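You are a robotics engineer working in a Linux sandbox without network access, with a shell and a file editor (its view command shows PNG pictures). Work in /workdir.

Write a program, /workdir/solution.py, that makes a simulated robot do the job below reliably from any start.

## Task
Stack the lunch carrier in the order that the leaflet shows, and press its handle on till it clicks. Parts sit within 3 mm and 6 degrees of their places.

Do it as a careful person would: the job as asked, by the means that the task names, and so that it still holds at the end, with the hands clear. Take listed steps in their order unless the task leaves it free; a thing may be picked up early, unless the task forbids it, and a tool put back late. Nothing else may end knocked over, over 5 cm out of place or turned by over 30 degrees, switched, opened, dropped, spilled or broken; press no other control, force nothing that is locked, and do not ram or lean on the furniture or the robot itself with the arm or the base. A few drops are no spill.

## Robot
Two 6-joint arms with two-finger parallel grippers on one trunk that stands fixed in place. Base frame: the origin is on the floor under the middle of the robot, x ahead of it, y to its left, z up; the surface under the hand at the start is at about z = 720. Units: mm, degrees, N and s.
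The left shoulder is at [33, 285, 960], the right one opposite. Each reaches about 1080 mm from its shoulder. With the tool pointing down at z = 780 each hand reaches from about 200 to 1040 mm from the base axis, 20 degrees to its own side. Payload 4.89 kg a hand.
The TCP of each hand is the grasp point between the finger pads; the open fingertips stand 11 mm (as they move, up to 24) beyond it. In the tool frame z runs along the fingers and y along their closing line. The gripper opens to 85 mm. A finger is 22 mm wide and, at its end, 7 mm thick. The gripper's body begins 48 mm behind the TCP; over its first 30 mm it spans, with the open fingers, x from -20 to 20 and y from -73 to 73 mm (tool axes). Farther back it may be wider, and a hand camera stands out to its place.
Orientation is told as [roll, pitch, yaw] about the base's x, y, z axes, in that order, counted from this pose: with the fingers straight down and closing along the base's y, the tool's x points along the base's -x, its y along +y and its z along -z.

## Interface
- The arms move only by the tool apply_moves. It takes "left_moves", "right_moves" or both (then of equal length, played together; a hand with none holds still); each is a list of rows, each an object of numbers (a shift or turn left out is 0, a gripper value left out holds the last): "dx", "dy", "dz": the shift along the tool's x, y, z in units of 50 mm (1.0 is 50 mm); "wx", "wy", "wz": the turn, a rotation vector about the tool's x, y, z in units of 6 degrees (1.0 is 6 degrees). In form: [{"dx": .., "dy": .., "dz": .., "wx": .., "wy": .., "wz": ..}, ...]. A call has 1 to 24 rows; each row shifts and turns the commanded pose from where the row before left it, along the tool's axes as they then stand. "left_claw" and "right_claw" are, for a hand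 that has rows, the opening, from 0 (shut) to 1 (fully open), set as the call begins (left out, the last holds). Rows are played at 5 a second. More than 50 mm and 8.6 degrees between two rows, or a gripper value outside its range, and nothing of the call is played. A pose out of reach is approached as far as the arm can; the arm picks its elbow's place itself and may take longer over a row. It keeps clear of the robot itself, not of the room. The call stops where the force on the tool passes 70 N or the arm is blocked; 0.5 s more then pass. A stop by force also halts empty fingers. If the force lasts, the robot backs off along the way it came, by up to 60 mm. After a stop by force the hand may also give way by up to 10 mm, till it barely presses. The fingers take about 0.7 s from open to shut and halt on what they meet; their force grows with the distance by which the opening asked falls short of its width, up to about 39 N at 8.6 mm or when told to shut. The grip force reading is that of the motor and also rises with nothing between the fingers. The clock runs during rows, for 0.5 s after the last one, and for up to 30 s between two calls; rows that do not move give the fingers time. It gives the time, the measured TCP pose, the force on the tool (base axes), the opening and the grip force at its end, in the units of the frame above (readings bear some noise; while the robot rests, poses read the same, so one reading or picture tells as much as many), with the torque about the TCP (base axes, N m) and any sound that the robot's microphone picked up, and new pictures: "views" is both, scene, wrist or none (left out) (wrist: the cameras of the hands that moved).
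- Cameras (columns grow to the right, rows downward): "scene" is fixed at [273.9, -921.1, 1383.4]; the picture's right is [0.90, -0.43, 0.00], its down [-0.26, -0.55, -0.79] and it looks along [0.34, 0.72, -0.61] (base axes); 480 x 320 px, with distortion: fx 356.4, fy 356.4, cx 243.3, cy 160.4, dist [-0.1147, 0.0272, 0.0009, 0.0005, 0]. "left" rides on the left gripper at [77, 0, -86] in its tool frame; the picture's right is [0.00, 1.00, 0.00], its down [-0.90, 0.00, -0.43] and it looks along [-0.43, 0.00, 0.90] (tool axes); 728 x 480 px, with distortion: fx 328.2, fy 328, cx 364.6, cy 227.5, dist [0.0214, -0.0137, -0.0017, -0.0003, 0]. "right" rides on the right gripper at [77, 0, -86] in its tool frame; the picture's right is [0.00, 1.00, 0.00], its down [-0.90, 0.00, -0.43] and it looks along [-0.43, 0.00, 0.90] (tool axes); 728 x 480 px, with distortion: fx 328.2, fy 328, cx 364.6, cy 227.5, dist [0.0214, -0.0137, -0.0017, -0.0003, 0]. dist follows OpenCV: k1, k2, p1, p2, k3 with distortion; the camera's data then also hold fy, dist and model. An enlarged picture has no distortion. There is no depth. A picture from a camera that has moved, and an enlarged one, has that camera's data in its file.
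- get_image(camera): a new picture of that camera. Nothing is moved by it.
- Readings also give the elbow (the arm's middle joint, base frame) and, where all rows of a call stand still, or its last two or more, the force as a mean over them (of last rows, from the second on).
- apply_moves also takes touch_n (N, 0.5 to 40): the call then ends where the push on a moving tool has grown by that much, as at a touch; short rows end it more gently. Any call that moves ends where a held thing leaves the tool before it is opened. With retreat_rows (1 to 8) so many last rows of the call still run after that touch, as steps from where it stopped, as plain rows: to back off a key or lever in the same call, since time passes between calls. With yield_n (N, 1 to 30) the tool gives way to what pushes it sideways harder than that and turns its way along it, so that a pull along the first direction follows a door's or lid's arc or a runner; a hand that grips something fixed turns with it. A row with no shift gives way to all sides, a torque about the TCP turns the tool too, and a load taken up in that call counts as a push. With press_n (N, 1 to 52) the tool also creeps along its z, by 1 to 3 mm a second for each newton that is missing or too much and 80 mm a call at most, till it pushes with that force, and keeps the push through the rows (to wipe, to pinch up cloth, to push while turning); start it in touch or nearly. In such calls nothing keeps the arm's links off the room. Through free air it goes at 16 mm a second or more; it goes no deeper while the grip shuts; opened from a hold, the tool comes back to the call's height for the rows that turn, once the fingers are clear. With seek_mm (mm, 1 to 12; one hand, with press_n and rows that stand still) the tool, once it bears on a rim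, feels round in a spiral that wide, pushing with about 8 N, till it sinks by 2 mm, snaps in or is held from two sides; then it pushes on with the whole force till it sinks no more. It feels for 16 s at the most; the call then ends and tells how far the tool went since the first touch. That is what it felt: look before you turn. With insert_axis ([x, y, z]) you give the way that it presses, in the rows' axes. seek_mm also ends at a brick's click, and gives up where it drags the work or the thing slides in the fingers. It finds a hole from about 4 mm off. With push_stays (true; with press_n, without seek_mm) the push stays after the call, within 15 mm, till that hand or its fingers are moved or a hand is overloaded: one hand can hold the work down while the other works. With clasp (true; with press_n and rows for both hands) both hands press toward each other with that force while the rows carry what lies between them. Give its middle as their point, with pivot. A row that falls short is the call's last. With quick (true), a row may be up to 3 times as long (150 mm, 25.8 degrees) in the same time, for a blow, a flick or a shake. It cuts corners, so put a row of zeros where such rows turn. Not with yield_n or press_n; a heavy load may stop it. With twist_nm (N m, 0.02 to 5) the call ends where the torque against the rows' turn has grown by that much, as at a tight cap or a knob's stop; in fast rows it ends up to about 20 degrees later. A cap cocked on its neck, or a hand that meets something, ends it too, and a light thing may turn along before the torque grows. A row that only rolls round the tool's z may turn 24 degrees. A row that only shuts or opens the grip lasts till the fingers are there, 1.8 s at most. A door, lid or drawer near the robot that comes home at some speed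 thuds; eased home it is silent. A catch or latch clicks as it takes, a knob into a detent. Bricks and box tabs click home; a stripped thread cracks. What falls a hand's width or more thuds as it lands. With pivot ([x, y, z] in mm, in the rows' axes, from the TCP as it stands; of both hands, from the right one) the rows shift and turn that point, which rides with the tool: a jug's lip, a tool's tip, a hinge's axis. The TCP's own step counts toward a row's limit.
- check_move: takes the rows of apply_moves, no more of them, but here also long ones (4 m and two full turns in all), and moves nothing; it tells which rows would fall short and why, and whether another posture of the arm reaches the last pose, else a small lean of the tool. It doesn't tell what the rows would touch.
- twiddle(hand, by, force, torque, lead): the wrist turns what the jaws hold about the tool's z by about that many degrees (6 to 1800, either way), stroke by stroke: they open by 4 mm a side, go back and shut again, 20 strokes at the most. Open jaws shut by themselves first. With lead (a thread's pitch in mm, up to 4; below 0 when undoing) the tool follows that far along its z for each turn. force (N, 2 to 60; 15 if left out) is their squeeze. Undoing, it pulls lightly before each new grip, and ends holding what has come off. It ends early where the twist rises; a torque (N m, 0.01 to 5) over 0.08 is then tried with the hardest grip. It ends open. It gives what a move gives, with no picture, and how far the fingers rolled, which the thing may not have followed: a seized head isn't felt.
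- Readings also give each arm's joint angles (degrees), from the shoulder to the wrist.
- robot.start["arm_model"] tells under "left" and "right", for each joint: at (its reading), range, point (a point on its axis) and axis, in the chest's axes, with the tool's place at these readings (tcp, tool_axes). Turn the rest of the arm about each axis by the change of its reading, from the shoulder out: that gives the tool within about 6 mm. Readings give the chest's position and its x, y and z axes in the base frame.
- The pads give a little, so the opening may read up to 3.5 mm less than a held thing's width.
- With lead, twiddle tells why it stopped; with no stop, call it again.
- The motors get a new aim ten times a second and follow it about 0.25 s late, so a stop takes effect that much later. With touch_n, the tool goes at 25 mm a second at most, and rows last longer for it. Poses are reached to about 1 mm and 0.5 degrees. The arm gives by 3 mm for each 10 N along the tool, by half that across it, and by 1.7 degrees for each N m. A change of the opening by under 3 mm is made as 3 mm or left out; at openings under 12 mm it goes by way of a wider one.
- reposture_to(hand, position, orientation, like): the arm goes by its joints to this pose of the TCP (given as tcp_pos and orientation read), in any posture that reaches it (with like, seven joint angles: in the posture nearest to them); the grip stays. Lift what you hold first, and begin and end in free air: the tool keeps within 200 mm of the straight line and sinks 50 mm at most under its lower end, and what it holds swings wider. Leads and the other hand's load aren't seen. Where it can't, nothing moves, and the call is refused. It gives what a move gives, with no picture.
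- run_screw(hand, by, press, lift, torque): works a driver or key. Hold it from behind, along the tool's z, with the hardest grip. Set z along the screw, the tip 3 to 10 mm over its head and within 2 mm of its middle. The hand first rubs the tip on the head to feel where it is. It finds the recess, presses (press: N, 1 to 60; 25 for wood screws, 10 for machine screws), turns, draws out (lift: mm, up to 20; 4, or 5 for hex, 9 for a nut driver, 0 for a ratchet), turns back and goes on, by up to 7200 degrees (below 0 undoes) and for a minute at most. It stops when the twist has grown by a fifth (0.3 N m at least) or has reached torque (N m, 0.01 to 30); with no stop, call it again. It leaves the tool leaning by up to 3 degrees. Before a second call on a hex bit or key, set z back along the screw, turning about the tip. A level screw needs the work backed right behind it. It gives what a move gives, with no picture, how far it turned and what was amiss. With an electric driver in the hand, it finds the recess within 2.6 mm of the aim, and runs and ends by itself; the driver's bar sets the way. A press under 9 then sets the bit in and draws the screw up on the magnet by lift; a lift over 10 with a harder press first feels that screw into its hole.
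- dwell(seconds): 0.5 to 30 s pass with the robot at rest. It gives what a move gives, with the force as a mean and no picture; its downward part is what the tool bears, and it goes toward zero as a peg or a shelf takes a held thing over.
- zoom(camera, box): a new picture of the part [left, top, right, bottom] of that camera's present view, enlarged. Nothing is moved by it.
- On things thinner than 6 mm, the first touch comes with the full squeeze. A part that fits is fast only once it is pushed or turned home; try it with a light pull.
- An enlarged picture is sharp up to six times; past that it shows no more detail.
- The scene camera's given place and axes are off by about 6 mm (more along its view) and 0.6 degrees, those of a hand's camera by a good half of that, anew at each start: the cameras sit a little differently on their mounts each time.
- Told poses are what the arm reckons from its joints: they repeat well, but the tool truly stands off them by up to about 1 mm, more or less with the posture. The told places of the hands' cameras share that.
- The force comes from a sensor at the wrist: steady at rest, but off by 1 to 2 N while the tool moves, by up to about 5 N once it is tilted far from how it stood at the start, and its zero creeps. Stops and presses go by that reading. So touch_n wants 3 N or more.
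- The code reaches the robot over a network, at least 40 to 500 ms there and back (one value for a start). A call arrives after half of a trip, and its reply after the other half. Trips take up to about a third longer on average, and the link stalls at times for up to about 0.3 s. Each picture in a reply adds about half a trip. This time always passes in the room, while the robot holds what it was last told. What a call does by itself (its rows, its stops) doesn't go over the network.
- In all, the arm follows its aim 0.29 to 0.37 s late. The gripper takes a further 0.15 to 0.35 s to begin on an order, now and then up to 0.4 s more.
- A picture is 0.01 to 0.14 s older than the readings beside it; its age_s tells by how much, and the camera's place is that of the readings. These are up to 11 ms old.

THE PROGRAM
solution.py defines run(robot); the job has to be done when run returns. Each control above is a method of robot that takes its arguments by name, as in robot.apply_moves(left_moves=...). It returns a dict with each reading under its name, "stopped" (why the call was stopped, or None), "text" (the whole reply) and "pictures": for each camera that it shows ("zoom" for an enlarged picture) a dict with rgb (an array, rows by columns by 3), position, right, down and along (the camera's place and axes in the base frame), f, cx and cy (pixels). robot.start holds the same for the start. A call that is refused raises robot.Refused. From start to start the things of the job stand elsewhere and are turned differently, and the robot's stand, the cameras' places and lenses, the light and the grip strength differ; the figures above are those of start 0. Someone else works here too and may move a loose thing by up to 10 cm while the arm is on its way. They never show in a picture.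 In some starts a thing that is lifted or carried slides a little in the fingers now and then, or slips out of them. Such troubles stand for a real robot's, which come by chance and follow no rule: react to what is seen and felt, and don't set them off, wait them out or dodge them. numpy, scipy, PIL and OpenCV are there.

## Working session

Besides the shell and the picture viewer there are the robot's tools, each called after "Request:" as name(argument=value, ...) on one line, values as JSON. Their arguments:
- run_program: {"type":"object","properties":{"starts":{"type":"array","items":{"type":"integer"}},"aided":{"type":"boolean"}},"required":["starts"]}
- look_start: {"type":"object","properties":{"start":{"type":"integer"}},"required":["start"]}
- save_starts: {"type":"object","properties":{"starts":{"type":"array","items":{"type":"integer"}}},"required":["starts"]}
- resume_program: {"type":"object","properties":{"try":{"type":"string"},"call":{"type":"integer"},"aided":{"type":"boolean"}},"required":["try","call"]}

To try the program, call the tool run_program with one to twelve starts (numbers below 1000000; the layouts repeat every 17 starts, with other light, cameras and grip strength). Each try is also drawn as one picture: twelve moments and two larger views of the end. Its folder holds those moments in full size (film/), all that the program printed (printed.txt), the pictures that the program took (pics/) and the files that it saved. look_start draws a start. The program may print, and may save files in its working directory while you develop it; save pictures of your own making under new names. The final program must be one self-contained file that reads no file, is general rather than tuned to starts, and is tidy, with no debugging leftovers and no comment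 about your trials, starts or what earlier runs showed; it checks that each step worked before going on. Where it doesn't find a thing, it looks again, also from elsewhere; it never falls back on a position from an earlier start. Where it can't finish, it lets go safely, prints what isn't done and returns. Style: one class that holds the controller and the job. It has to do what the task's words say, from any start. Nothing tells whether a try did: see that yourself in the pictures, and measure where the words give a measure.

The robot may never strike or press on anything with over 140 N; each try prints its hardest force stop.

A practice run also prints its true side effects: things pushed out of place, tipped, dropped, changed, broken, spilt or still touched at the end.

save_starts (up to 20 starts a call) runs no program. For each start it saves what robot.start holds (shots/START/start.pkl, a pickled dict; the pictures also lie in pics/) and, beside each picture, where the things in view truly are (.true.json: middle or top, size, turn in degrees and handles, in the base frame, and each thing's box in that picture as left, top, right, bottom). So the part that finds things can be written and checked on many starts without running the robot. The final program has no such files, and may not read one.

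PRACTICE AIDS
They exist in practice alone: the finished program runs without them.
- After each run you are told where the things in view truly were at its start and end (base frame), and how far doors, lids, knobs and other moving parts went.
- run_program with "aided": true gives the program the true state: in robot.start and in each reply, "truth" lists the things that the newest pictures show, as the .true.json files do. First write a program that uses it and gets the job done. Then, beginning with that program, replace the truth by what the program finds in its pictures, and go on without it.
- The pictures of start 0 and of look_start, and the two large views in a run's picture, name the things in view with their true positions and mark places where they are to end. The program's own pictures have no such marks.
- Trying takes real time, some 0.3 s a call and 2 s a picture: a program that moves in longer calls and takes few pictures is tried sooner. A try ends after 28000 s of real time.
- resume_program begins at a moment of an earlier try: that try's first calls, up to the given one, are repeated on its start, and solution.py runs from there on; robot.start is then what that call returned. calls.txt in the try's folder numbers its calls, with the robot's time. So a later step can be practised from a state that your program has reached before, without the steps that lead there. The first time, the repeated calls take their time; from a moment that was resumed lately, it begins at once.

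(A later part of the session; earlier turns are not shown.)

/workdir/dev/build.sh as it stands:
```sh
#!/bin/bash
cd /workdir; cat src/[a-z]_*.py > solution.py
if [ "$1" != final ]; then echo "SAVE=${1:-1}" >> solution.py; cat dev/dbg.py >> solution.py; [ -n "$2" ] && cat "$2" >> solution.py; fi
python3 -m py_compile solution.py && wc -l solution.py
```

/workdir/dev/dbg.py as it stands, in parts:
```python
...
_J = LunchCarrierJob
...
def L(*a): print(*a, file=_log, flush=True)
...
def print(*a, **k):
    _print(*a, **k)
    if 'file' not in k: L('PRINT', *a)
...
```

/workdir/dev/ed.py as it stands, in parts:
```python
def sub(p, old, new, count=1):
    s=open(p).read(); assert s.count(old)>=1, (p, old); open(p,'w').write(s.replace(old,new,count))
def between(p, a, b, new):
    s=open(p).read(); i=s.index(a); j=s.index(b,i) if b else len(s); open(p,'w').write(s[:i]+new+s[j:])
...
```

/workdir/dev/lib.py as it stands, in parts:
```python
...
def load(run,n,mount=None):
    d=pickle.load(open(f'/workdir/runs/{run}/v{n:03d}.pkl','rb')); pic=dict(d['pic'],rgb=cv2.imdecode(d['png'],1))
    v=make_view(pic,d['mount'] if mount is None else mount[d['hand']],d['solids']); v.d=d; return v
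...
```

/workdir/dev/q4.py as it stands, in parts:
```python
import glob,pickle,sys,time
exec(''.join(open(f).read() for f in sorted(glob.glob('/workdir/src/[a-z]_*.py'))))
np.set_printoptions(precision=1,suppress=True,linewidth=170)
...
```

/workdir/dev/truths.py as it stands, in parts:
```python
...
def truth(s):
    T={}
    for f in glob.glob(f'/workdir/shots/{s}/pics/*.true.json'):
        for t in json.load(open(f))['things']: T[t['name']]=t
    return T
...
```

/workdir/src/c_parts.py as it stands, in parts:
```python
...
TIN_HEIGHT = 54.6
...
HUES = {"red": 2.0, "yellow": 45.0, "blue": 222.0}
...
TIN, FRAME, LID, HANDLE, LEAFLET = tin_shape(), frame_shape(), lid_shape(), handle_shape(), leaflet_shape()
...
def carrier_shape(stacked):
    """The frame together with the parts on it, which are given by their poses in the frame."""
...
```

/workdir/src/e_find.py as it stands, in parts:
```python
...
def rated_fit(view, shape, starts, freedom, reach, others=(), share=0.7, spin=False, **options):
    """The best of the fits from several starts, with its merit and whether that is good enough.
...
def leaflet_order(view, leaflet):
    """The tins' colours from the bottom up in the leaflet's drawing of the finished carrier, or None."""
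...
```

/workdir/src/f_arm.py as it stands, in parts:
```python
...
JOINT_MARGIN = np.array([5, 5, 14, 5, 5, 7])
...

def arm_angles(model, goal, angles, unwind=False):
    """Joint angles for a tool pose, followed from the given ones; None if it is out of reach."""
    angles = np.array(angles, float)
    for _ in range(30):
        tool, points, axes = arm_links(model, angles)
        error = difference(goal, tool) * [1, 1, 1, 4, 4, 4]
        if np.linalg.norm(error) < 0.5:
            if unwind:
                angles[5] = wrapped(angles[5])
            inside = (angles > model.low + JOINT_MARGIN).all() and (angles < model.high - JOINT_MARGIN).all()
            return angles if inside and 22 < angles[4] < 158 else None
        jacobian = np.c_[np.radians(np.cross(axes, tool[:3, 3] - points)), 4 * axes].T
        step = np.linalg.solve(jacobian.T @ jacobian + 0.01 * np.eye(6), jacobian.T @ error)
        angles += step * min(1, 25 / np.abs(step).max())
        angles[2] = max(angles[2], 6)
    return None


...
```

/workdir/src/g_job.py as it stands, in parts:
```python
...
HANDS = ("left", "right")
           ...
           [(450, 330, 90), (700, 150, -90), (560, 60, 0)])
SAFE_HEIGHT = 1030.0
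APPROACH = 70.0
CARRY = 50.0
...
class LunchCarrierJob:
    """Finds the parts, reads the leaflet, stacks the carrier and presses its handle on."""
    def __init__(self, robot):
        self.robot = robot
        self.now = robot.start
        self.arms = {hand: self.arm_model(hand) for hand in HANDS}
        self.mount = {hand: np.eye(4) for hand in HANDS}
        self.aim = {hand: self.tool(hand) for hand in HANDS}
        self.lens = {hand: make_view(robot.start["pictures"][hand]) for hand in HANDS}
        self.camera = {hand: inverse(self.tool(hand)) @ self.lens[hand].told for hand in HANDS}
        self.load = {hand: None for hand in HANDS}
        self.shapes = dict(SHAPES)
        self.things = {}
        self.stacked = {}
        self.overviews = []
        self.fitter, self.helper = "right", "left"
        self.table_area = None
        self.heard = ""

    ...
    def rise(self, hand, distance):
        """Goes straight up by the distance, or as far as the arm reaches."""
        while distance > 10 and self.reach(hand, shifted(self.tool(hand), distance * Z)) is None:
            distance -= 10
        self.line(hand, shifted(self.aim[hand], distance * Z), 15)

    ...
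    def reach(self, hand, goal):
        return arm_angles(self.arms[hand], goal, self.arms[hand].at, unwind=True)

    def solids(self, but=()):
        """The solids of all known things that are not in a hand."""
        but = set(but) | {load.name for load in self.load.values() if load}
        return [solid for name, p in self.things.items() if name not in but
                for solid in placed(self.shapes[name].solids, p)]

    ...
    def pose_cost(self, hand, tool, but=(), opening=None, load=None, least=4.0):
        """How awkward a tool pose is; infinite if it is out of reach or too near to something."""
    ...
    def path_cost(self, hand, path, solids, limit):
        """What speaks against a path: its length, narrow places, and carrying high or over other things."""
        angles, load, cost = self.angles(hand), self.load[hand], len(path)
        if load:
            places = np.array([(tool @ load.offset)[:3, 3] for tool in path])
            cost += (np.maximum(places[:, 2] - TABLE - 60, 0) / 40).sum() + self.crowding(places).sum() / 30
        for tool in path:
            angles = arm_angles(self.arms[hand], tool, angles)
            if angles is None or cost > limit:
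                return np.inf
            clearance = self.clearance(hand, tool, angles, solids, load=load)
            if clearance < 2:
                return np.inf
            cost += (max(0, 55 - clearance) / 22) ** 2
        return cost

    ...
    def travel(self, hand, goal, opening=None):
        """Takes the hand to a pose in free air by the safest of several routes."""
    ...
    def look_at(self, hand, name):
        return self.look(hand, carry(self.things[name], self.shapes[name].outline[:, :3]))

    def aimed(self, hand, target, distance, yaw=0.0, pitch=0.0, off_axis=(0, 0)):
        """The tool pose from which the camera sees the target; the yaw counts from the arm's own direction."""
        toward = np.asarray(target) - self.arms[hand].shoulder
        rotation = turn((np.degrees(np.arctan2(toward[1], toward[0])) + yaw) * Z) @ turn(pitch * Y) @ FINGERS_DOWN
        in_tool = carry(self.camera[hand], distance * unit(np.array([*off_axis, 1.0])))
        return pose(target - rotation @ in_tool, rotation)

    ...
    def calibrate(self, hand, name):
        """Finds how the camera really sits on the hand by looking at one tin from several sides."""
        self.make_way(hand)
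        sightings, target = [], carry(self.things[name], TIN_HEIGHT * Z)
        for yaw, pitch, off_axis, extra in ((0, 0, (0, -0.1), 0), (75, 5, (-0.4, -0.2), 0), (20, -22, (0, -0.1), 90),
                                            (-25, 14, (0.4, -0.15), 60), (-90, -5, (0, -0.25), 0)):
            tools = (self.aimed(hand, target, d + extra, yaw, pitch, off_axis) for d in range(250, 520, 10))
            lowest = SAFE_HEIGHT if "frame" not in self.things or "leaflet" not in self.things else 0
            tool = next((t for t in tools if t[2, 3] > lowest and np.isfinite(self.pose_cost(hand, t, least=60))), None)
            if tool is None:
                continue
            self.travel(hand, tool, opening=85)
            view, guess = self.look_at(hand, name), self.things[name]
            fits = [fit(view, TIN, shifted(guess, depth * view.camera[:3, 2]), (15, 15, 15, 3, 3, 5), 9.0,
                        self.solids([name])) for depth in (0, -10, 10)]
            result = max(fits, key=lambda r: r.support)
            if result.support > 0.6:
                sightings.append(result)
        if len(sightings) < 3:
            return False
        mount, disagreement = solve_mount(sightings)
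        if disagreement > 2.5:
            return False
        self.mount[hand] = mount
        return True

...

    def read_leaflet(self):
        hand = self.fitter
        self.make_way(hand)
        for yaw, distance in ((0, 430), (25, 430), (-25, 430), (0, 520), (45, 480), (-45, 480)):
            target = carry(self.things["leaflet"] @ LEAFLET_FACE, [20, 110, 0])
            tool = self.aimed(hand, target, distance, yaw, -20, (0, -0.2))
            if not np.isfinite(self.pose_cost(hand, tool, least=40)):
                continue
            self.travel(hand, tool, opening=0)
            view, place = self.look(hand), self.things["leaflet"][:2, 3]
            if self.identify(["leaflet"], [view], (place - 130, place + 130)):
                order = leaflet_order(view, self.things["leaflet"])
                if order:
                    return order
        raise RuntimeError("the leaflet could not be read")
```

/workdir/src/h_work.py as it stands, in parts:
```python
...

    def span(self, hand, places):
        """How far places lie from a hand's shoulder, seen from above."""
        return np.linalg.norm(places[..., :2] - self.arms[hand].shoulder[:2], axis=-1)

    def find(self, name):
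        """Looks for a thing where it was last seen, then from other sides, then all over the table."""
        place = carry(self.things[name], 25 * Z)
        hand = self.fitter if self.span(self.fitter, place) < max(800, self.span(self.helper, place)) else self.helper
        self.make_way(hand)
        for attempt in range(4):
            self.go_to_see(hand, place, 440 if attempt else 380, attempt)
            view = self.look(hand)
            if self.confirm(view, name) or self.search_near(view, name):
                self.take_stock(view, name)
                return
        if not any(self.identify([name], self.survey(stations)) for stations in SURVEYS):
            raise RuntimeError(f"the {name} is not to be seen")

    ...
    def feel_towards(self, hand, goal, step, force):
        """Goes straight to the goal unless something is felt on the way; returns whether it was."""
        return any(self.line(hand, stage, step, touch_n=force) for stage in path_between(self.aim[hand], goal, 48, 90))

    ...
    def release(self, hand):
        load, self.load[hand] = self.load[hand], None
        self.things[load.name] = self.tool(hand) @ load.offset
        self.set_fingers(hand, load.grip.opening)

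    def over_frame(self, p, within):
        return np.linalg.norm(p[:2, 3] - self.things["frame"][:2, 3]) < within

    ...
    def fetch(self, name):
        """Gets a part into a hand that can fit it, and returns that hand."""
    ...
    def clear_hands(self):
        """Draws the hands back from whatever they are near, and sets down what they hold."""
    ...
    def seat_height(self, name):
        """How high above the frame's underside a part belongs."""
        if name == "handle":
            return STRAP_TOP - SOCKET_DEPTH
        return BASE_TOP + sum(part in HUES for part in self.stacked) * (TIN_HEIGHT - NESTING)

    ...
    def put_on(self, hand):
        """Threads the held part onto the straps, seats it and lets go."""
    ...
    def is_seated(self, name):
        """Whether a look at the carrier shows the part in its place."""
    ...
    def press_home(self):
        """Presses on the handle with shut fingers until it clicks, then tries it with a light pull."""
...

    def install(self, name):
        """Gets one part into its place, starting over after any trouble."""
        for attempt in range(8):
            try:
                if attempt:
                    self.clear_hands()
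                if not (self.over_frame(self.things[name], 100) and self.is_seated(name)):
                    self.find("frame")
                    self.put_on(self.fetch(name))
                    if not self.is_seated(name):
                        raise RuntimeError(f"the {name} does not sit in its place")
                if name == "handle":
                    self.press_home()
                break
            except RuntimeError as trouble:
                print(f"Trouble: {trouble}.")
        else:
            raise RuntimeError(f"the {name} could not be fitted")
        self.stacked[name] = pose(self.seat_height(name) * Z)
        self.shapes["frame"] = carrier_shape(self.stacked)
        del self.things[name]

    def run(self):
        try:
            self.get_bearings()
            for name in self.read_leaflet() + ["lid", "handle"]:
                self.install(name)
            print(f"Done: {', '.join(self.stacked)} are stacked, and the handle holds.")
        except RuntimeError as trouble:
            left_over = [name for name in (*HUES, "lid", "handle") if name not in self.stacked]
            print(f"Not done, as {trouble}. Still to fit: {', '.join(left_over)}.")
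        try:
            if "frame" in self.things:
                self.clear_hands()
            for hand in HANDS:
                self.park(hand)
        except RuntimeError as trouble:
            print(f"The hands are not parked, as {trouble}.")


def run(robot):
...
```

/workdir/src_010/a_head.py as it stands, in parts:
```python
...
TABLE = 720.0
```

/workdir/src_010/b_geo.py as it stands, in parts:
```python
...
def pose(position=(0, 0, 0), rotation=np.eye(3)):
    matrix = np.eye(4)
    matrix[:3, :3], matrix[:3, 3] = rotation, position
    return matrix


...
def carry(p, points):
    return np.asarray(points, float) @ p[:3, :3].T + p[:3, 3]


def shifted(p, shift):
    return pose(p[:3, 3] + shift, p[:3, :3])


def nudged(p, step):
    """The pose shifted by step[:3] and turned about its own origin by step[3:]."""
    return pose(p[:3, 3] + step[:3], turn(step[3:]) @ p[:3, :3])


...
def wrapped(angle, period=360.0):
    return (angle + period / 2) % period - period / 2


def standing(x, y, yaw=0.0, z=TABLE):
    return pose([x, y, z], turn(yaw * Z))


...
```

```bash
cd /workdir && grep -B3 "PRINT Trouble.*slipped" runs/013_start9/log.txt runs/013_start14/log.txt runs/013_start19/log.txt runs/013_start23/log.txt -h | cut -c1-230
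```

```text
  t=374.7 l take/grasp/set_fingers n=3 [843.4, 7.7, 750.0] [10.0, -0.1, -3.1] err 0.8 0.16 F [-0.8, 0.4, -0.9] w 3.9 {'left_claw': 0.0}  
  t=376.4 l take/rise/line n=4 [842.8, 8.2, 799.5] [10.0, 0.0, -3.1] err 1.2 0.11 F [-0.6, 0.8, -2.0] w 3.9   
  t=381.1 l fetch/hand_over/travel n=25 [641.4, 78.8, 803.1] [-45.1, -0.1, 0.2] err 111.7 0.21 F [-0.1, -2.3, -1.1] w 0.0  stopped in row 16 (left hand): the held thing left the tool; the commanded pose is now the measured one 
PRINT Trouble: the handle slipped out of the left hand.
--
  t=414.9 l take/grasp/set_fingers n=3 [625.3, -100.8, 750.9] [-10.0, 0.1, 12.2] err 0.7 0.12 F [0.3, 0.4, -0.7] w 3.9 {'left_claw': 0.0}  
  t=416.6 l take/rise/line n=4 [625.3, -100.7, 801.1] [-10.0, 0.1, 12.2] err 0.6 0.09 F [-0.2, -0.3, -2.4] w 3.9   
  t=424.0 l fetch/hand_over/travel n=54 [603.3, -1.8, 800.5] [23.2, 0.4, -88.5] err 91.6 70.15 F [-1.8, -0.8, -0.3] w 0.0  stopped in row 1 (left hand): the held thing left the tool; the commanded pose is now the measured one 
PRINT Trouble: the handle slipped out of the left hand.
--
    fit confirm ['handle'] merit 0.68 d [ 1.1   1.29 -1.27 -0.06 -0.03  0.17] at [ 749.    -62.26  734.96 -128.24  100.06]
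  t=458.8 l take/grasp/set_fingers n=3 [766.1, -31.6, 751.1] [10.0, 0.1, -128.2] err 0.6 0.17 F [-0.5, -0.1, -0.4] w 3.9 {'left_claw': 0.0}  
  t=460.8 l take/rise/line n=4 [765.8, -31.5, 800.7] [10.1, 0.1, -128.2] err 0.1 0.15 F [-0.6, -0.4, -1.3] w 0.0  stopped in row 4 (left hand): the held thing left the tool; the commanded pose is now the measured one 
PRINT Trouble: the handle slipped out of the left hand.
--
  t=540.1 l fetch/hand_over/line n=6 [553.2, 60.1, 852.0] [-45.2, 0.2, 0.3] err 0.5 0.15 F [0.3, -2.1, -2.1] w 14.0   
  t=544.2 l hand_over/park/travel n=16 [430.5, 520.1, 1059.0] [0.0, -0.3, 0.1] err 1.1 0.32 F [-0.1, -1.1, -0.6] w 14.0   
  t=554.6 r put_on/hover/travel n=46 [726.9, -160.2, 986.5] [0.5, 0.0, 91.0] err 31.6 0.54 F [-0.5, 0.0, 0.1] w 0.0  stopped in row 18 (right hand): the held thing left the tool; the commanded pose is now the measured one thud
PRINT Trouble: the handle slipped out of the right hand.
--
  t=585.5 r take/grasp/set_fingers n=3 [656.2, -215.3, 770.1] [20.0, 0.1, -81.6] err 0.2 0.11 F [-0.1, -0.2, -0.1] w 18.9 {'right_claw': 0.0}  
  t=587.2 r take/rise/line n=4 [655.8, -215.6, 820.2] [20.0, 0.1, -81.6] err 0.6 0.08 F [0.2, -0.1, -2.1] w 18.9   
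  t=590.3 r fetch/set_down/travel n=9 [545.4, -270.7, 822.1] [19.9, 0.0, -80.0] err 0.3 0.19 F [1.1, 0.1, -1.1] w 0.0  stopped in row 9 (right hand): the held thing left the tool; the commanded pose is now the measured one 
PRINT Trouble: the handle slipped out of the right hand.
--
  t=359.4 l fetch/hand_over/line n=6 [473.6, 58.3, 853.1] [-45.1, -0.2, 0.0] err 0.6 0.15 F [-1.5, 0.9, 4.2] w 14.0   
  t=363.3 l hand_over/park/travel n=16 [430.0, 520.0, 1058.9] [0.0, 0.0, 0.0] err 1.1 0.00 F [-0.4, -0.2, -0.3] w 14.0   
  t=371.8 r put_on/hover/travel n=46 [411.6, -164.0, 985.6] [0.2, 0.6, -88.9] err 200.9 0.38 F [0.3, -0.1, -0.1] w 0.0  stopped in row 10 (right hand): the held thing left the tool; the commanded pose is now the measured one thud
PRINT Trouble: the handle slipped out of the right hand.
--
  t=422.1 l fetch/hand_over/line n=6 [473.9, 57.9, 853.4] [-44.9, 0.5, 0.4] err 0.6 0.02 F [-0.1, 0.2, 3.4] w 14.0   
  t=426.0 l hand_over/park/travel n=16 [429.8, 520.3, 1060.7] [0.0, -0.1, 0.0] err 0.8 0.10 F [-0.9, -0.3, -0.2] w 14.0   
  t=433.3 r put_on/hover/travel n=46 [407.0, -161.0, 897.6] [-0.1, 0.0, -88.4] err 225.0 0.23 F [1.1, 0.0, 0.4] w 0.0  stopped in row 4 (right hand): the held thing left the tool; the commanded pose is now the measured one 
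PRINT Trouble: the handle slipped out of the right hand.
--
  t=395.6 l fetch/hand_over/line n=6 [518.0, -19.9, 853.2] [45.0, -0.4, -155.1] err 0.3 0.22 F [-0.6, 0.8, 0.9] w 14.0   
  t=401.3 l hand_over/park/travel n=24 [429.5, 519.8, 1061.1] [0.0, 0.0, 0.1] err 1.2 0.10 F [0.0, -0.5, -0.1] w 14.0   
  t=403.1 r put_on/hover/travel n=34 [550.6, -139.7, 825.6] [31.0, 0.2, 19.1] err 310.6 34.55 F [-0.9, 0.5, -3.5] w 0.0  stopped in row 4 (right hand): the held thing left the tool; the commanded pose is now the measured one 
PRINT Trouble: the handle slipped out of the right hand.
--
    fit confirm ['red'] merit 0.92 d [ 0.08  0.25 -1.84  0.06 -0.17  0.01] at [ 655.48 -211.62  718.16   62.14    0.18]
  t=141.5 r take/grasp/set_fingers n=3 [608.2, -187.3, 782.0] [0.2, -0.2, 62.3] err 0.6 0.34 F [-0.1, 0.4, 0.1] w 5.3 {'right_claw': 0.0}  
  t=143.0 r take/rise/line n=4 [608.0, -187.0, 832.0] [0.2, -0.3, 62.4] err 0.4 0.36 F [-0.7, 0.2, -0.3] w 0.0  stopped in row 4 (right hand): the held thing left the tool; the commanded pose is now the measured one 
PRINT Trouble: the red slipped out of the right hand.
--
    fit confirm ['red'] merit 0.92 d [ 0.34 -0.06 -2.03  0.18 -0.19 -0.03] at [ 651.98 -457.84  717.97   -0.47    0.26]
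  t=280.7 r take/grasp/set_fingers n=3 [650.5, -511.9, 782.6] [0.0, -0.2, -0.6] err 0.7 0.19 F [-0.3, 0.6, -0.4] w 5.3 {'right_claw': 0.0}  
  t=282.4 r take/rise/line n=4 [651.3, -511.8, 832.4] [0.1, 0.1, -0.6] err 0.5 0.23 F [-0.1, 0.2, -0.1] w 0.0  stopped in row 4 (right hand): the held thing left the tool; the commanded pose is now the measured one 
PRINT Trouble: the blue slipped out of the right hand.
--
    fit confirm ['red'] merit 0.94 d [-0.16  0.21 -2.09 -0.11 -0.2   0.03] at [ 663.   -458.64  717.91   16.38    0.22]
  t=304.4 r take/grasp/set_fingers n=3 [648.2, -407.0, 782.2] [0.2, -0.1, 16.6] err 0.5 0.34 F [-0.4, 0.4, -0.2] w 5.3 {'right_claw': 0.0}  
  t=306.0 r take/rise/line n=4 [648.5, -407.6, 831.6] [0.3, -0.2, 16.6] err 1.0 0.34 F [0.2, 0.3, -0.5] w 0.0  stopped in row 4 (right hand): the held thing left the tool; the commanded pose is now the measured one 
PRINT Trouble: the blue slipped out of the right hand.
--
  t=329.4 r take/grasp/set_fingers n=3 [648.0, -405.7, 782.7] [-0.1, 0.1, 18.0] err 0.2 0.23 F [0.2, 0.2, -0.4] w 5.3 {'right_claw': 0.0}  
  t=331.0 r take/rise/line n=4 [647.5, -405.3, 832.8] [0.1, 0.1, 18.0] err 0.5 0.22 F [-0.1, 0.2, -3.3] w 5.3   
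  t=334.3 r put_on/hover/travel n=36 [650.2, -401.4, 1030.3] [-0.2, 0.0, 20.4] err 156.0 85.23 F [-0.2, 0.4, -0.5] w 0.0  stopped in row 11 (right hand): the held thing left the tool; the commanded pose is now the measured one thu
PRINT Trouble: the blue slipped out of the right hand.
--
    fit confirm ['lid'] merit 0.90 d [ 0.34  0.37 -2.1   0.01 -0.    0.  ] at [716.42  -8.97 717.9    0.04   0.01]
  t=468.5 r take/grasp/set_fingers n=3 [716.2, -8.4, 760.9] [0.3, 0.0, 30.0] err 0.7 0.23 F [-0.7, 0.3, 0.4] w 23.7 {'right_claw': 0.0}  
  t=470.1 r take/rise/line n=4 [716.5, -9.1, 810.9] [0.3, 0.0, 30.0] err 0.4 0.17 F [0.4, 0.4, -0.8] w 0.0  stopped in row 4 (right hand): the held thing left the tool; the commanded pose is now the measured one 
PRINT Trouble: the lid slipped out of the right hand.
--
  t=491.4 r take/grasp/set_fingers n=3 [709.7, -13.8, 761.0] [0.1, 0.1, 29.9] err 0.4 0.13 F [-0.3, 0.0, 0.1] w 23.7 {'right_claw': 0.0}  
  t=493.0 r take/rise/line n=4 [709.6, -13.7, 811.1] [0.1, 0.1, 29.9] err 0.4 0.10 F [-0.5, -0.3, -0.9] w 23.7   
  t=495.6 r put_on/hover/travel n=23 [710.5, -13.6, 949.0] [0.1, 0.0, 29.9] err 258.1 15.21 F [-0.3, -0.3, -0.3] w 0.0  stopped in row 8 (right hand): the held thing left the tool; the commanded pose is now the measured one thud
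PRINT Trouble: the lid slipped out of the right hand.
--
  t=604.1 l fetch/hand_over/line n=6 [673.6, 113.3, 849.8] [46.5, -13.9, 140.6] err 0.8 0.15 F [-1.2, -0.1, 0.2] w 14.0   
  t=609.6 l hand_over/park/travel n=23 [430.8, 520.5, 1059.7] [0.0, 0.0, 0.0] err 1.0 0.00 F [0.0, 0.1, 0.2] w 14.0   
  t=612.9 r put_on/hover/travel n=37 [594.2, -130.4, 826.5] [16.2, 0.7, -57.0] err 279.5 23.77 F [-1.4, -0.1, 0.1] w 0.0  stopped in row 10 (right hand): the held thing left the tool; the commanded pose is now the measured one 
PRINT Trouble: the handle slipped out of the right hand.
--
  t=669.1 l fetch/hand_over/line n=6 [517.8, -21.3, 853.2] [45.1, 0.0, -154.6] err 0.6 0.18 F [-0.1, -1.4, 0.9] w 14.0   
  t=674.8 l hand_over/park/travel n=24 [430.0, 520.8, 1059.6] [0.1, 0.0, 0.1] err 0.9 0.14 F [-0.8, 0.8, 0.3] w 14.0   
  t=684.6 r put_on/hover/travel n=47 [683.6, -203.7, 987.1] [-0.6, 0.3, -75.3] err 114.8 0.38 F [-0.9, -0.4, -0.2] w 0.0  stopped in row 15 (right hand): the held thing left the tool; the commanded pose is now the measured one thu
PRINT Trouble: the handle slipped out of the right hand.
--
    fit confirm ['handle'] merit 0.77 d [ 0.32 -0.19 -2.23 -0.02  0.01  0.07] at [ 617.02 -209.02  734.    -89.84   99.99]
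  t=711.5 l take/grasp/set_fingers n=3 [610.7, -172.3, 750.4] [10.0, 0.1, -90.2] err 0.4 0.23 F [-0.5, 1.3, 1.7] w 3.9 {'left_claw': 0.0}  
  t=713.0 l take/rise/line n=4 [610.8, -172.1, 801.0] [10.1, 0.0, -90.2] err 0.8 0.20 F [-0.5, 0.5, 0.6] w 0.0  stopped in row 4 (left hand): the held thing left the tool; the commanded pose is now the measured one 
PRINT Trouble: the handle slipped out of the left hand.
```

```bash
cd /workdir && cat dev/ed.py && ls shots | head -30 && cat > dev/p1.py <<'E'
exec(open('/workdir/dev/ed.py').read())
sub(G,'''SAFE_HEIGHT = 1030.0
''','''# Yaw, pitch, the target's place in the picture, and added distance.
CALIBRATION_VIEWS = ((0, 0, (0, -0.1), 0), (75, 5, (-0.4, -0.2), 0), (20, -22, (0, -0.1), 90),
                     (-25, 14, (0.4, -0.15), 60), (-90, -5, (0, -0.25), 0), (-55, -18, (0.35, -0.2), 0),
                     (60, -18, (-0.35, -0.3), 0), (-15, -30, (0.3, -0.05), 0), (10, -5, (-0.3, -0.4), 0),
                     (-35, -30, (0.3, -0.3), 0))
SAFE_HEIGHT = 1030.0
''')
between(G,'''        sightings, target = [], carry(self.things[name], TIN_HEIGHT * Z)''','''        if len(sightings) < 3:''','''        sightings, target = [], carry(self.things[name], TIN_HEIGHT * Z)
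        for yaw, pitch, off_axis, extra in CALIBRATION_VIEWS:
            tools = (self.aimed(hand, target, d + extra, yaw, pitch, off_axis) for d in range(250, 620, 10))
            tool = next((t for t in tools if t[2, 3] > SAFE_HEIGHT), None)
            if len(sightings) == 5 or tool is None or not np.isfinite(self.pose_cost(hand, tool, least=60)):
                continue
            self.travel(hand, tool, opening=85)
            view = self.look_at(hand, name)
            starts = [shifted(self.things[name], view.camera[:3, :3] @ step) for step in product((0, -12, 12), repeat=3)]
            result = rated_fit(view, TIN, starts, (15, 15, 15, 3, 3, 5), 9.0, self.solids([name]))
            if result.good and result.support > 0.6:
                sightings.append(result)
''')
E
python3 dev/p1.py; sed -n '/def calibrate/,/def get_bearings/p' src/g_job.py
```

```text
def sub(p, old, new, count=1):
    s=open(p).read(); assert s.count(old)>=1, (p, old); open(p,'w').write(s.replace(old,new,count))
def between(p, a, b, new):
    s=open(p).read(); i=s.index(a); j=s.index(b,i) if b else len(s); open(p,'w').write(s[:i]+new+s[j:])
W='src/h_work.py'; G='src/g_job.py'; A='src/f_arm.py'; F='src/e_find.py'; C='src/c_parts.py'
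0
1
10
11
12
13
14
15
16
2
3
4
5
6
7
8
9
    def calibrate(self, hand, name):
        """Finds how the camera really sits on the hand by looking at one tin from several sides."""
        self.make_way(hand)
        sightings, target = [], carry(self.things[name], TIN_HEIGHT * Z)
        for yaw, pitch, off_axis, extra in CALIBRATION_VIEWS:
            tools = (self.aimed(hand, target, d + extra, yaw, pitch, off_axis) for d in range(250, 620, 10))
            tool = next((t for t in tools if t[2, 3] > SAFE_HEIGHT), None)
            if len(sightings) == 5 or tool is None or not np.isfinite(self.pose_cost(hand, tool, least=60)):
                continue
            self.travel(hand, tool, opening=85)
            view = self.look_at(hand, name)
            starts = [shifted(self.things[name], view.camera[:3, :3] @ step) for step in product((0, -12, 12), repeat=3)]
            result = rated_fit(view, TIN, starts, (15, 15, 15, 3, 3, 5), 9.0, self.solids([name]))
            if result.good and result.support > 0.6:
                sightings.append(result)
        if len(sightings) < 3:
            return False
        mount, disagreement = solve_mount(sightings)
        if disagreement > 2.5:
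            return False
        self.mount[hand] = mount
        return True

    def get_bearings(self):
```

```bash
cd /workdir && cat > dev/p1.py <<'E'
exec(open('/workdir/dev/ed.py').read())
between(G,'''        sightings, target = [], carry(self.things[name], TIN_HEIGHT * Z)''','''            result = rated_fit(view, TIN''','''        sightings, guess = [], self.things[name]
        for yaw, pitch, off_axis, extra in CALIBRATION_VIEWS:
            tools = (self.aimed(hand, carry(guess, TIN_HEIGHT * Z), distance + extra, yaw, pitch, off_axis)
                     for distance in range(250, 520, 10))
            tools = (t for t in tools if t[2, 3] > SAFE_HEIGHT and np.isfinite(self.pose_cost(hand, t, least=60)))
            tool = next(tools, None) if len(sightings) < 5 else None
            if tool is None:
                continue
            self.travel(hand, tool, opening=85)
            view = self.look_at(hand, name)
            starts = [shifted(guess, view.camera[:3, :3] @ step) for step in product((0, -12, 12), repeat=3)]
''')
# joint margins: goals keep well inside the ranges, the ways to them may come closer
sub(A,'''def arm_angles(model, goal, angles, unwind=False):
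    """Joint angles for a tool pose, followed from the given ones; None if it is out of reach."""
    angles = np.array(angles, float)
''','''def arm_angles(model, goal, angles, on_the_way=False):
    """Joint angles for a tool pose, followed from the given ones; None if it is out of reach.

    On the way to a goal the wrist cannot unwind, but the joints may come closer to their limits.
    """
    angles, margin = np.array(angles, float), JOINT_MARGIN - 3 * on_the_way
''')
sub(A,'''            if unwind:
                angles[5] = wrapped(angles[5])
            inside = (angles > model.low + JOINT_MARGIN).all() and (angles < model.high - JOINT_MARGIN).all()
            return angles if inside and 22 < angles[4] < 158 else None''','''            if not on_the_way:
                angles[5] = wrapped(angles[5])
            inside = (angles > model.low + margin).all() and (angles < model.high - margin).all()
            return angles if inside and abs(angles[4] - 90) < 73 - margin[4] else None''')
sub(G,'''goal, self.arms[hand].at, unwind=True)''','''goal, self.arms[hand].at)''')
sub(G,'''            angles = arm_angles(self.arms[hand], tool, angles)
''','''            angles = arm_angles(self.arms[hand], tool, angles, on_the_way=True)
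''')
sub(G,'''        while distance > 10 and self.reach(hand, shifted(self.tool(hand), distance * Z)) is None:
''','''        model, tool, angles = self.arms[hand], self.tool(hand), self.angles(hand)
        while distance > 10 and arm_angles(model, shifted(tool, distance * Z), angles, on_the_way=True) is None:
''')
E
python3 dev/p1.py; grep -n "arm_angles\|unwind" src/*.py
cat > dev/q10.py <<'E'
import glob,pickle,json,sys,time
exec(''.join(open(f).read() for f in sorted(glob.glob('/workdir/src/[a-z]_*.py'))))
for s in range(17):
    st=pickle.load(open(f'/workdir/shots/{s}/start.pkl','rb'))
    T={}
    for f in glob.glob(f'/workdir/shots/{s}/pics/*.true.json'):
        d=json.load(open(f)); 
        for t in (d if isinstance(d,list) else d.get('things')): T[t['name']]=t
    J=LunchCarrierJob(Record(start=st))
    tins={k.split()[0]:standing(*t['centre'][:2],t['yaw']) for k,t in T.items() if 'tin' in k}
    J.things=dict(tins); out=[]
    for hand in HANDS:
        name=min(tins,key=lambda n:abs(np.linalg.norm(tins[n][:2,3]-J.arms[hand].shoulder[:2])-620))
        ok=''
        for yaw,pitch,off,extra in CALIBRATION_VIEWS:
            tools=(J.aimed(hand,carry(tins[name],TIN_HEIGHT*Z),d+extra,yaw,pitch,off) for d in range(250,520,10))
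            ok+='x' if any(t[2,3]>SAFE_HEIGHT and np.isfinite(J.pose_cost(hand,t,least=60)) for t in tools) else '.'
        out.append((hand,name,int(J.span(hand,tins[name][:3,3])),ok))
    print(s,len(tins),out)
print(J.arms['left'].low,J.arms['left'].high)
E
python3 dev/q10.py
```

```text
src/f_arm.py:18:def arm_angles(model, goal, angles, on_the_way=False):
src/f_arm.py:21:    On the way to a goal the wrist cannot unwind, but the joints may come closer to their limits.
src/g_job.py:109:        while distance > 10 and arm_angles(model, shifted(tool, distance * Z), angles, on_the_way=True) is None:
src/g_job.py:116:        return arm_angles(self.arms[hand], goal, self.arms[hand].at)
src/g_job.py:180:            angles = arm_angles(self.arms[hand], tool, angles, on_the_way=True)
0 3 [('left', 'blue', 824, 'xxx.xxxxxx'), ('right', 'yellow', 642, 'xxxxxxxxxx')]
1 3 [('left', 'blue', 611, 'xxxxxxxxxx'), ('right', 'red', 577, 'xxxxxxxxxx')]
2 3 [('left', 'blue', 812, 'xxx.xxxxxx'), ('right', 'yellow', 646, 'xxxxxxxxxx')]
3 3 [('left', 'blue', 700, 'xxxxxxxxxx'), ('right', 'yellow', 694, 'xxxxxxxxxx')]
4 3 [('left', 'blue', 893, 'xxx..xxx.x'), ('right', 'red', 677, 'xxxxxxxxxx')]
5 3 [('left', 'blue', 870, 'xxx..xxx.x'), ('right', 'red', 577, 'xxxxxxxxxx')]
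6 3 [('left', 'blue', 720, 'xxxxxxxxxx'), ('right', 'red', 571, 'xxxxxxxxxx')]
7 3 [('left', 'blue', 874, 'xxx..xxx.x'), ('right', 'yellow', 700, 'xxxxxxxxxx')]
8 3 [('left', 'blue', 735, 'xxxxxxxxxx'), ('right', 'yellow', 639, 'xxxxxxxxxx')]
9 3 [('left', 'blue', 799, 'xxxxxxxxxx'), ('right', 'red', 487, 'xxxxxxx.xx')]
10 3 [('left', 'blue', 675, 'xxxxxxxxxx'), ('right', 'red', 541, 'xxxxxxx.xx')]
11 3 [('left', 'blue', 695, 'xxxxxxxxxx'), ('right', 'yellow', 643, 'xxxxxxxxxx')]
12 3 [('left', 'blue', 804, 'xxxxxxxxxx'), ('right', 'red', 614, 'xxxxxxxxxx')]
13 3 [('left', 'blue', 744, 'xxxxxxxxxx'), ('right', 'red', 627, 'xxxxxxxxxx')]
14 3 [('left', 'blue', 681, 'xxxxxxxxxx'), ('right', 'yellow', 655, 'xxxxxxxxxx')]
15 3 [('left', 'blue', 790, 'xxxxxxxxxx'), ('right', 'red', 594, 'xxxxxxxxxx')]
16 3 [('left', 'blue', 869, 'xxx..xxx.x'), ('right', 'red', 662, 'xxxxxxxxxx')]
[-170.  -95.    2.  -66. -170. -175.] [170. 112. 164. 273. 170. 175.]
```

```bash
cd /workdir && cat > dev/p1.py <<'E'
exec(open('/workdir/dev/ed.py').read())
between(W,'''    def install(self, name):''',None,'''    def install(self, name):
        """Gets one part into its place, going on from whatever state it finds."""
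        self.clear_hands()
        if not (self.over_frame(self.things[name], 100) and self.is_seated(name)):
            self.find("frame")
            self.put_on(self.fetch(name))
            if not self.is_seated(name):
                raise RuntimeError(f"the {name} does not sit in its place")
        if name == "handle":
            self.press_home()
        self.stacked[name] = pose(self.seat_height(name) * Z)
        self.shapes["frame"] = carrier_shape(self.stacked)
        del self.things[name]

    # ------------------------------------------------------------ the whole job

    def attempt(self, step, *arguments, tries=1):
        """Runs a step, anew after any trouble, and returns whether it worked; a slip costs a third of a try."""
        while tries > 0:
            try:
                step(*arguments)
                return True
            except (RuntimeError, ValueError, self.robot.Refused) as trouble:
                print(f"Trouble: {trouble}.")
                tries -= 1 / 3 if "slipped" in str(trouble) else 1
        return False

    def let_go(self, hand):
        """Lowers a part that is still held until it bears on something, and leaves it there."""
        if self.load[hand]:
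            self.feel_towards(hand, shifted(self.aim[hand], (TABLE - self.aim[hand][2, 3]) * Z), 3, 4)
            self.release(hand)
            self.rise(hand, APPROACH)

    def run(self):
        ready = self.attempt(self.get_bearings, tries=2) and self.attempt(self.read_leaflet, tries=2)
        if ready and all(self.attempt(self.install, name, tries=8) for name in self.order + ["lid", "handle"]):
            print(f"Done: {', '.join(self.stacked)} are stacked, and the handle holds.")
        else:
            left_over = [name for name in (*self.order, "lid", "handle") if name not in self.stacked]
            print(f"Not done. Still to fit: {', '.join(left_over)}.")
        self.attempt(self.clear_hands)
        for step, hand in product((self.let_go, self.park), HANDS):
            self.attempt(step, hand)


def run(robot):
    LunchCarrierJob(robot).run()
''')
sub(W,'''        return np.linalg.norm(p[:2, 3] - self.things["frame"][:2, 3]) < within''','''        return "frame" in self.things and np.linalg.norm(p[:2, 3] - self.things["frame"][:2, 3]) < within''')
sub(G,'''                order = leaflet_order(view, self.things["leaflet"])
                if order:
                    return order
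''','''                order = leaflet_order(view, self.things["leaflet"])
                if order:
                    self.order = order
                    return
''')
sub(G,'''        self.stacked = {}
''','''        self.order = list(HUES)
        self.stacked = {}
''')
sub(G,'''    def read_leaflet(self):
''','''    def read_leaflet(self):
        """Takes the order of the tins from the leaflet."""
''')
E
python3 dev/p1.py; sed -n '/def get_bearings/,/def read_leaflet/p' src/g_job.py
```

```text
    def get_bearings(self):
        """Calibrates both cameras and finds all the things."""
        views, uncalibrated = self.overviews, list(HANDS)
        for stations in SURVEYS:
            views += self.survey(stations)
            wanted = [name for name in THINGS if uncalibrated or name not in self.things]
            if uncalibrated:
                self.identify(list(HUES), views, freedom=(20, 20, 8, 0.5, 0.5, 10))
            for hand in uncalibrated[::-1]:
                tins = sorted((name for name in HUES if name in self.things), key=lambda name: abs(
                    np.linalg.norm(self.things[name][:2, 3] - self.arms[hand].shoulder[:2]) - 620))
                if any(self.calibrate(hand, name) for name in tins[:2]):
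                    uncalibrated.remove(hand)
            for view in views:
                view.camera = view.told @ self.mount[view.hand]
                view.eye, view.field = view.camera[:3, 3], None
            if not uncalibrated and self.identify(wanted, views) == wanted:
                break
        else:
            missing = [name for name in THINGS if name not in self.things]
            raise RuntimeError(f"not found: {', '.join(missing)}" if missing else "the cameras are not calibrated")
        places = np.array([p[:2, 3] for name, p in self.things.items() if name != "leaflet"])
        self.table_area = places.min(0), places.max(0)
        self.fitter, self.helper = sorted(HANDS, key=lambda hand: np.linalg.norm(
            self.things["frame"][:2, 3] - self.arms[hand].shoulder[:2]))

    def read_leaflet(self):
```

```bash
cd /workdir && cat > dev/p1.py <<'E'
exec(open('/workdir/dev/ed.py').read())
sub(G,'''        views, uncalibrated = self.overviews, list(HANDS)
''','''        self.overviews = views = []
        uncalibrated = list(HANDS)
''')
sub(G,'''                tins = sorted((name for name in HUES if name in self.things), key=lambda name: abs(
                    np.linalg.norm(self.things[name][:2, 3] - self.arms[hand].shoulder[:2]) - 620))
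''','''                tins = sorted((name for name in HUES if name in self.things),
                              key=lambda name: abs(self.span(hand, self.things[name][:2, 3]) - 620))
''')
sub(G,'''        self.fitter, self.helper = sorted(HANDS, key=lambda hand: np.linalg.norm(
            self.things["frame"][:2, 3] - self.arms[hand].shoulder[:2]))
''','''        self.fitter, self.helper = sorted(HANDS, key=lambda hand: self.span(hand, self.things["frame"][:2, 3]))
''')
s=open(W).read(); i=s.index('    def span(self'); j=s.index('    def find(self'); span=s[i:j]; open(W,'w').write(s[:i]+s[j:])
sub(G,'''    def solids(self, but=()):''',span+'''    def solids(self, but=()):''')
E
python3 dev/p1.py
cat > dev/x2.py <<'E'

_put = _J.put_on
_k = [0]
def put_on(self, hand):
    k = _k[0]; _k[0] += 1
    d = [(55, -50, 12), (-70, 40, -20), (8, 6, 3), (20, 85, 0), (-40, -30, 15)][k % 5]
    if k < 5:
        self.things['frame'] = nudged(self.things['frame'], np.array([d[0], d[1], 0, 0, 0, d[2]])); L('CORRUPT', d)
    return _put(self, hand)
_J.put_on = put_on
E
dev/build.sh 1 dev/x2.py
```

```text
1612 solution.py
```

Request:
run_program(starts=[22,24,18], aided=true)

```text
start 22: the program ran to its end; ended at 738 s after 332 calls; force stops 0; side effects: none; picture: runs/014_start22/film.png
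truly, at the start (base frame, mm): lunch carrier frame middle [809.0, -201.0, 819.0], turned 88.0 degrees; red lunch tin middle [623.0, -291.0, 747.0], turned 118.0 degrees; blue lunch tin middle [903.0, 203.0, 747.0], turned 42.0 degrees; yellow lunch tin middle [840.0, -448.0, 747.0], turned -158.0 degrees; lunch carrier lid middle [645.0, -109.0, 736.0], turned -104.0 degrees; lunch carrier handle middle [759.0, 54.0, 732.0], turned 178.0 degrees
truly, at the end (base frame, mm): lunch carrier frame middle [812.0, -204.0, 819.0], turned 92.0 degrees; red lunch tin middle [812.0, -204.0, 751.0], turned -87.0 degrees; blue lunch tin middle [812.0, -204.0, 800.0], turned 92.0 degrees; yellow lunch tin middle [813.0, -204.0, 849.0], turned -87.0 degrees; lunch carrier lid middle [812.0, -203.0, 887.0], turned -94.0 degrees; lunch carrier handle middle [812.0, -204.0, 929.0], turned -88.0 degrees
Trouble: the carrier is not to be seen.
Trouble: the red slipped out of the right hand.
Trouble: the lid slipped out of the right hand.
Trouble: the handle slipped out of the left hand.
Done: red, blue, yellow, lid, handle are stacked, and the handle holds.

start 24: the program ran to its end; ended at 545 s after 255 calls; force stops 0; side effects: none; picture: runs/014_start24/film.png
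truly, at the start (base frame, mm): lunch carrier frame middle [744.0, -113.0, 819.0], turned -161.0 degrees; red lunch tin middle [543.0, -349.0, 747.0], turned 172.0 degrees; blue lunch tin middle [914.0, 231.0, 747.0], turned -70.0 degrees; yellow lunch tin middle [759.0, -466.0, 747.0], turned -125.0 degrees; lunch carrier lid middle [584.0, 93.0, 736.0], turned -105.0 degrees; lunch carrier handle middle [804.0, -253.0, 732.0], turned -11.0 degrees
truly, at the end (base frame, mm): lunch carrier frame middle [745.0, -115.0, 819.0], turned -162.0 degrees; red lunch tin middle [745.0, -115.0, 751.0], turned -162.0 degrees; blue lunch tin middle [745.0, -115.0, 800.0], turned -163.0 degrees; yellow lunch tin middle [744.0, -114.0, 849.0], turned -162.0 degrees; lunch carrier lid middle [744.0, -113.0, 887.0], turned -117.0 degrees; lunch carrier handle middle [745.0, -115.0, 929.0], turned -163.0 degrees
Done: red, blue, yellow, lid, handle are stacked, and the handle holds.

start 18: the program ran to its end; ended at 540 s after 238 calls; force stops 0; side effects: none; picture: runs/014_start18/film.png
truly, at the start (base frame, mm): lunch carrier frame middle [756.0, -235.0, 819.0], turned 163.0 degrees; red lunch tin middle [636.0, -453.0, 747.0], turned -159.0 degrees; blue lunch tin middle [557.0, 64.0, 747.0], turned 125.0 degrees; yellow lunch tin middle [909.0, -499.0, 747.0], turned -86.0 degrees; lunch carrier lid middle [764.0, -15.0, 736.0], turned 48.0 degrees; lunch carrier handle middle [604.0, -242.0, 732.0], turned -88.0 degrees
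truly, at the end (base frame, mm): lunch carrier frame middle [754.0, -234.0, 819.0], turned 165.0 degrees; red lunch tin middle [754.0, -234.0, 751.0], turned 165.0 degrees; blue lunch tin middle [753.0, -234.0, 800.0], turned 166.0 degrees; yellow lunch tin middle [753.0, -234.0, 849.0], turned -14.0 degrees; lunch carrier lid middle [754.0, -234.0, 887.0], turned 34.0 degrees; lunch carrier handle middle [754.0, -234.0, 929.0], turned -15.0 degrees
Done: red, blue, yellow, lid, handle are stacked, and the handle holds.
```

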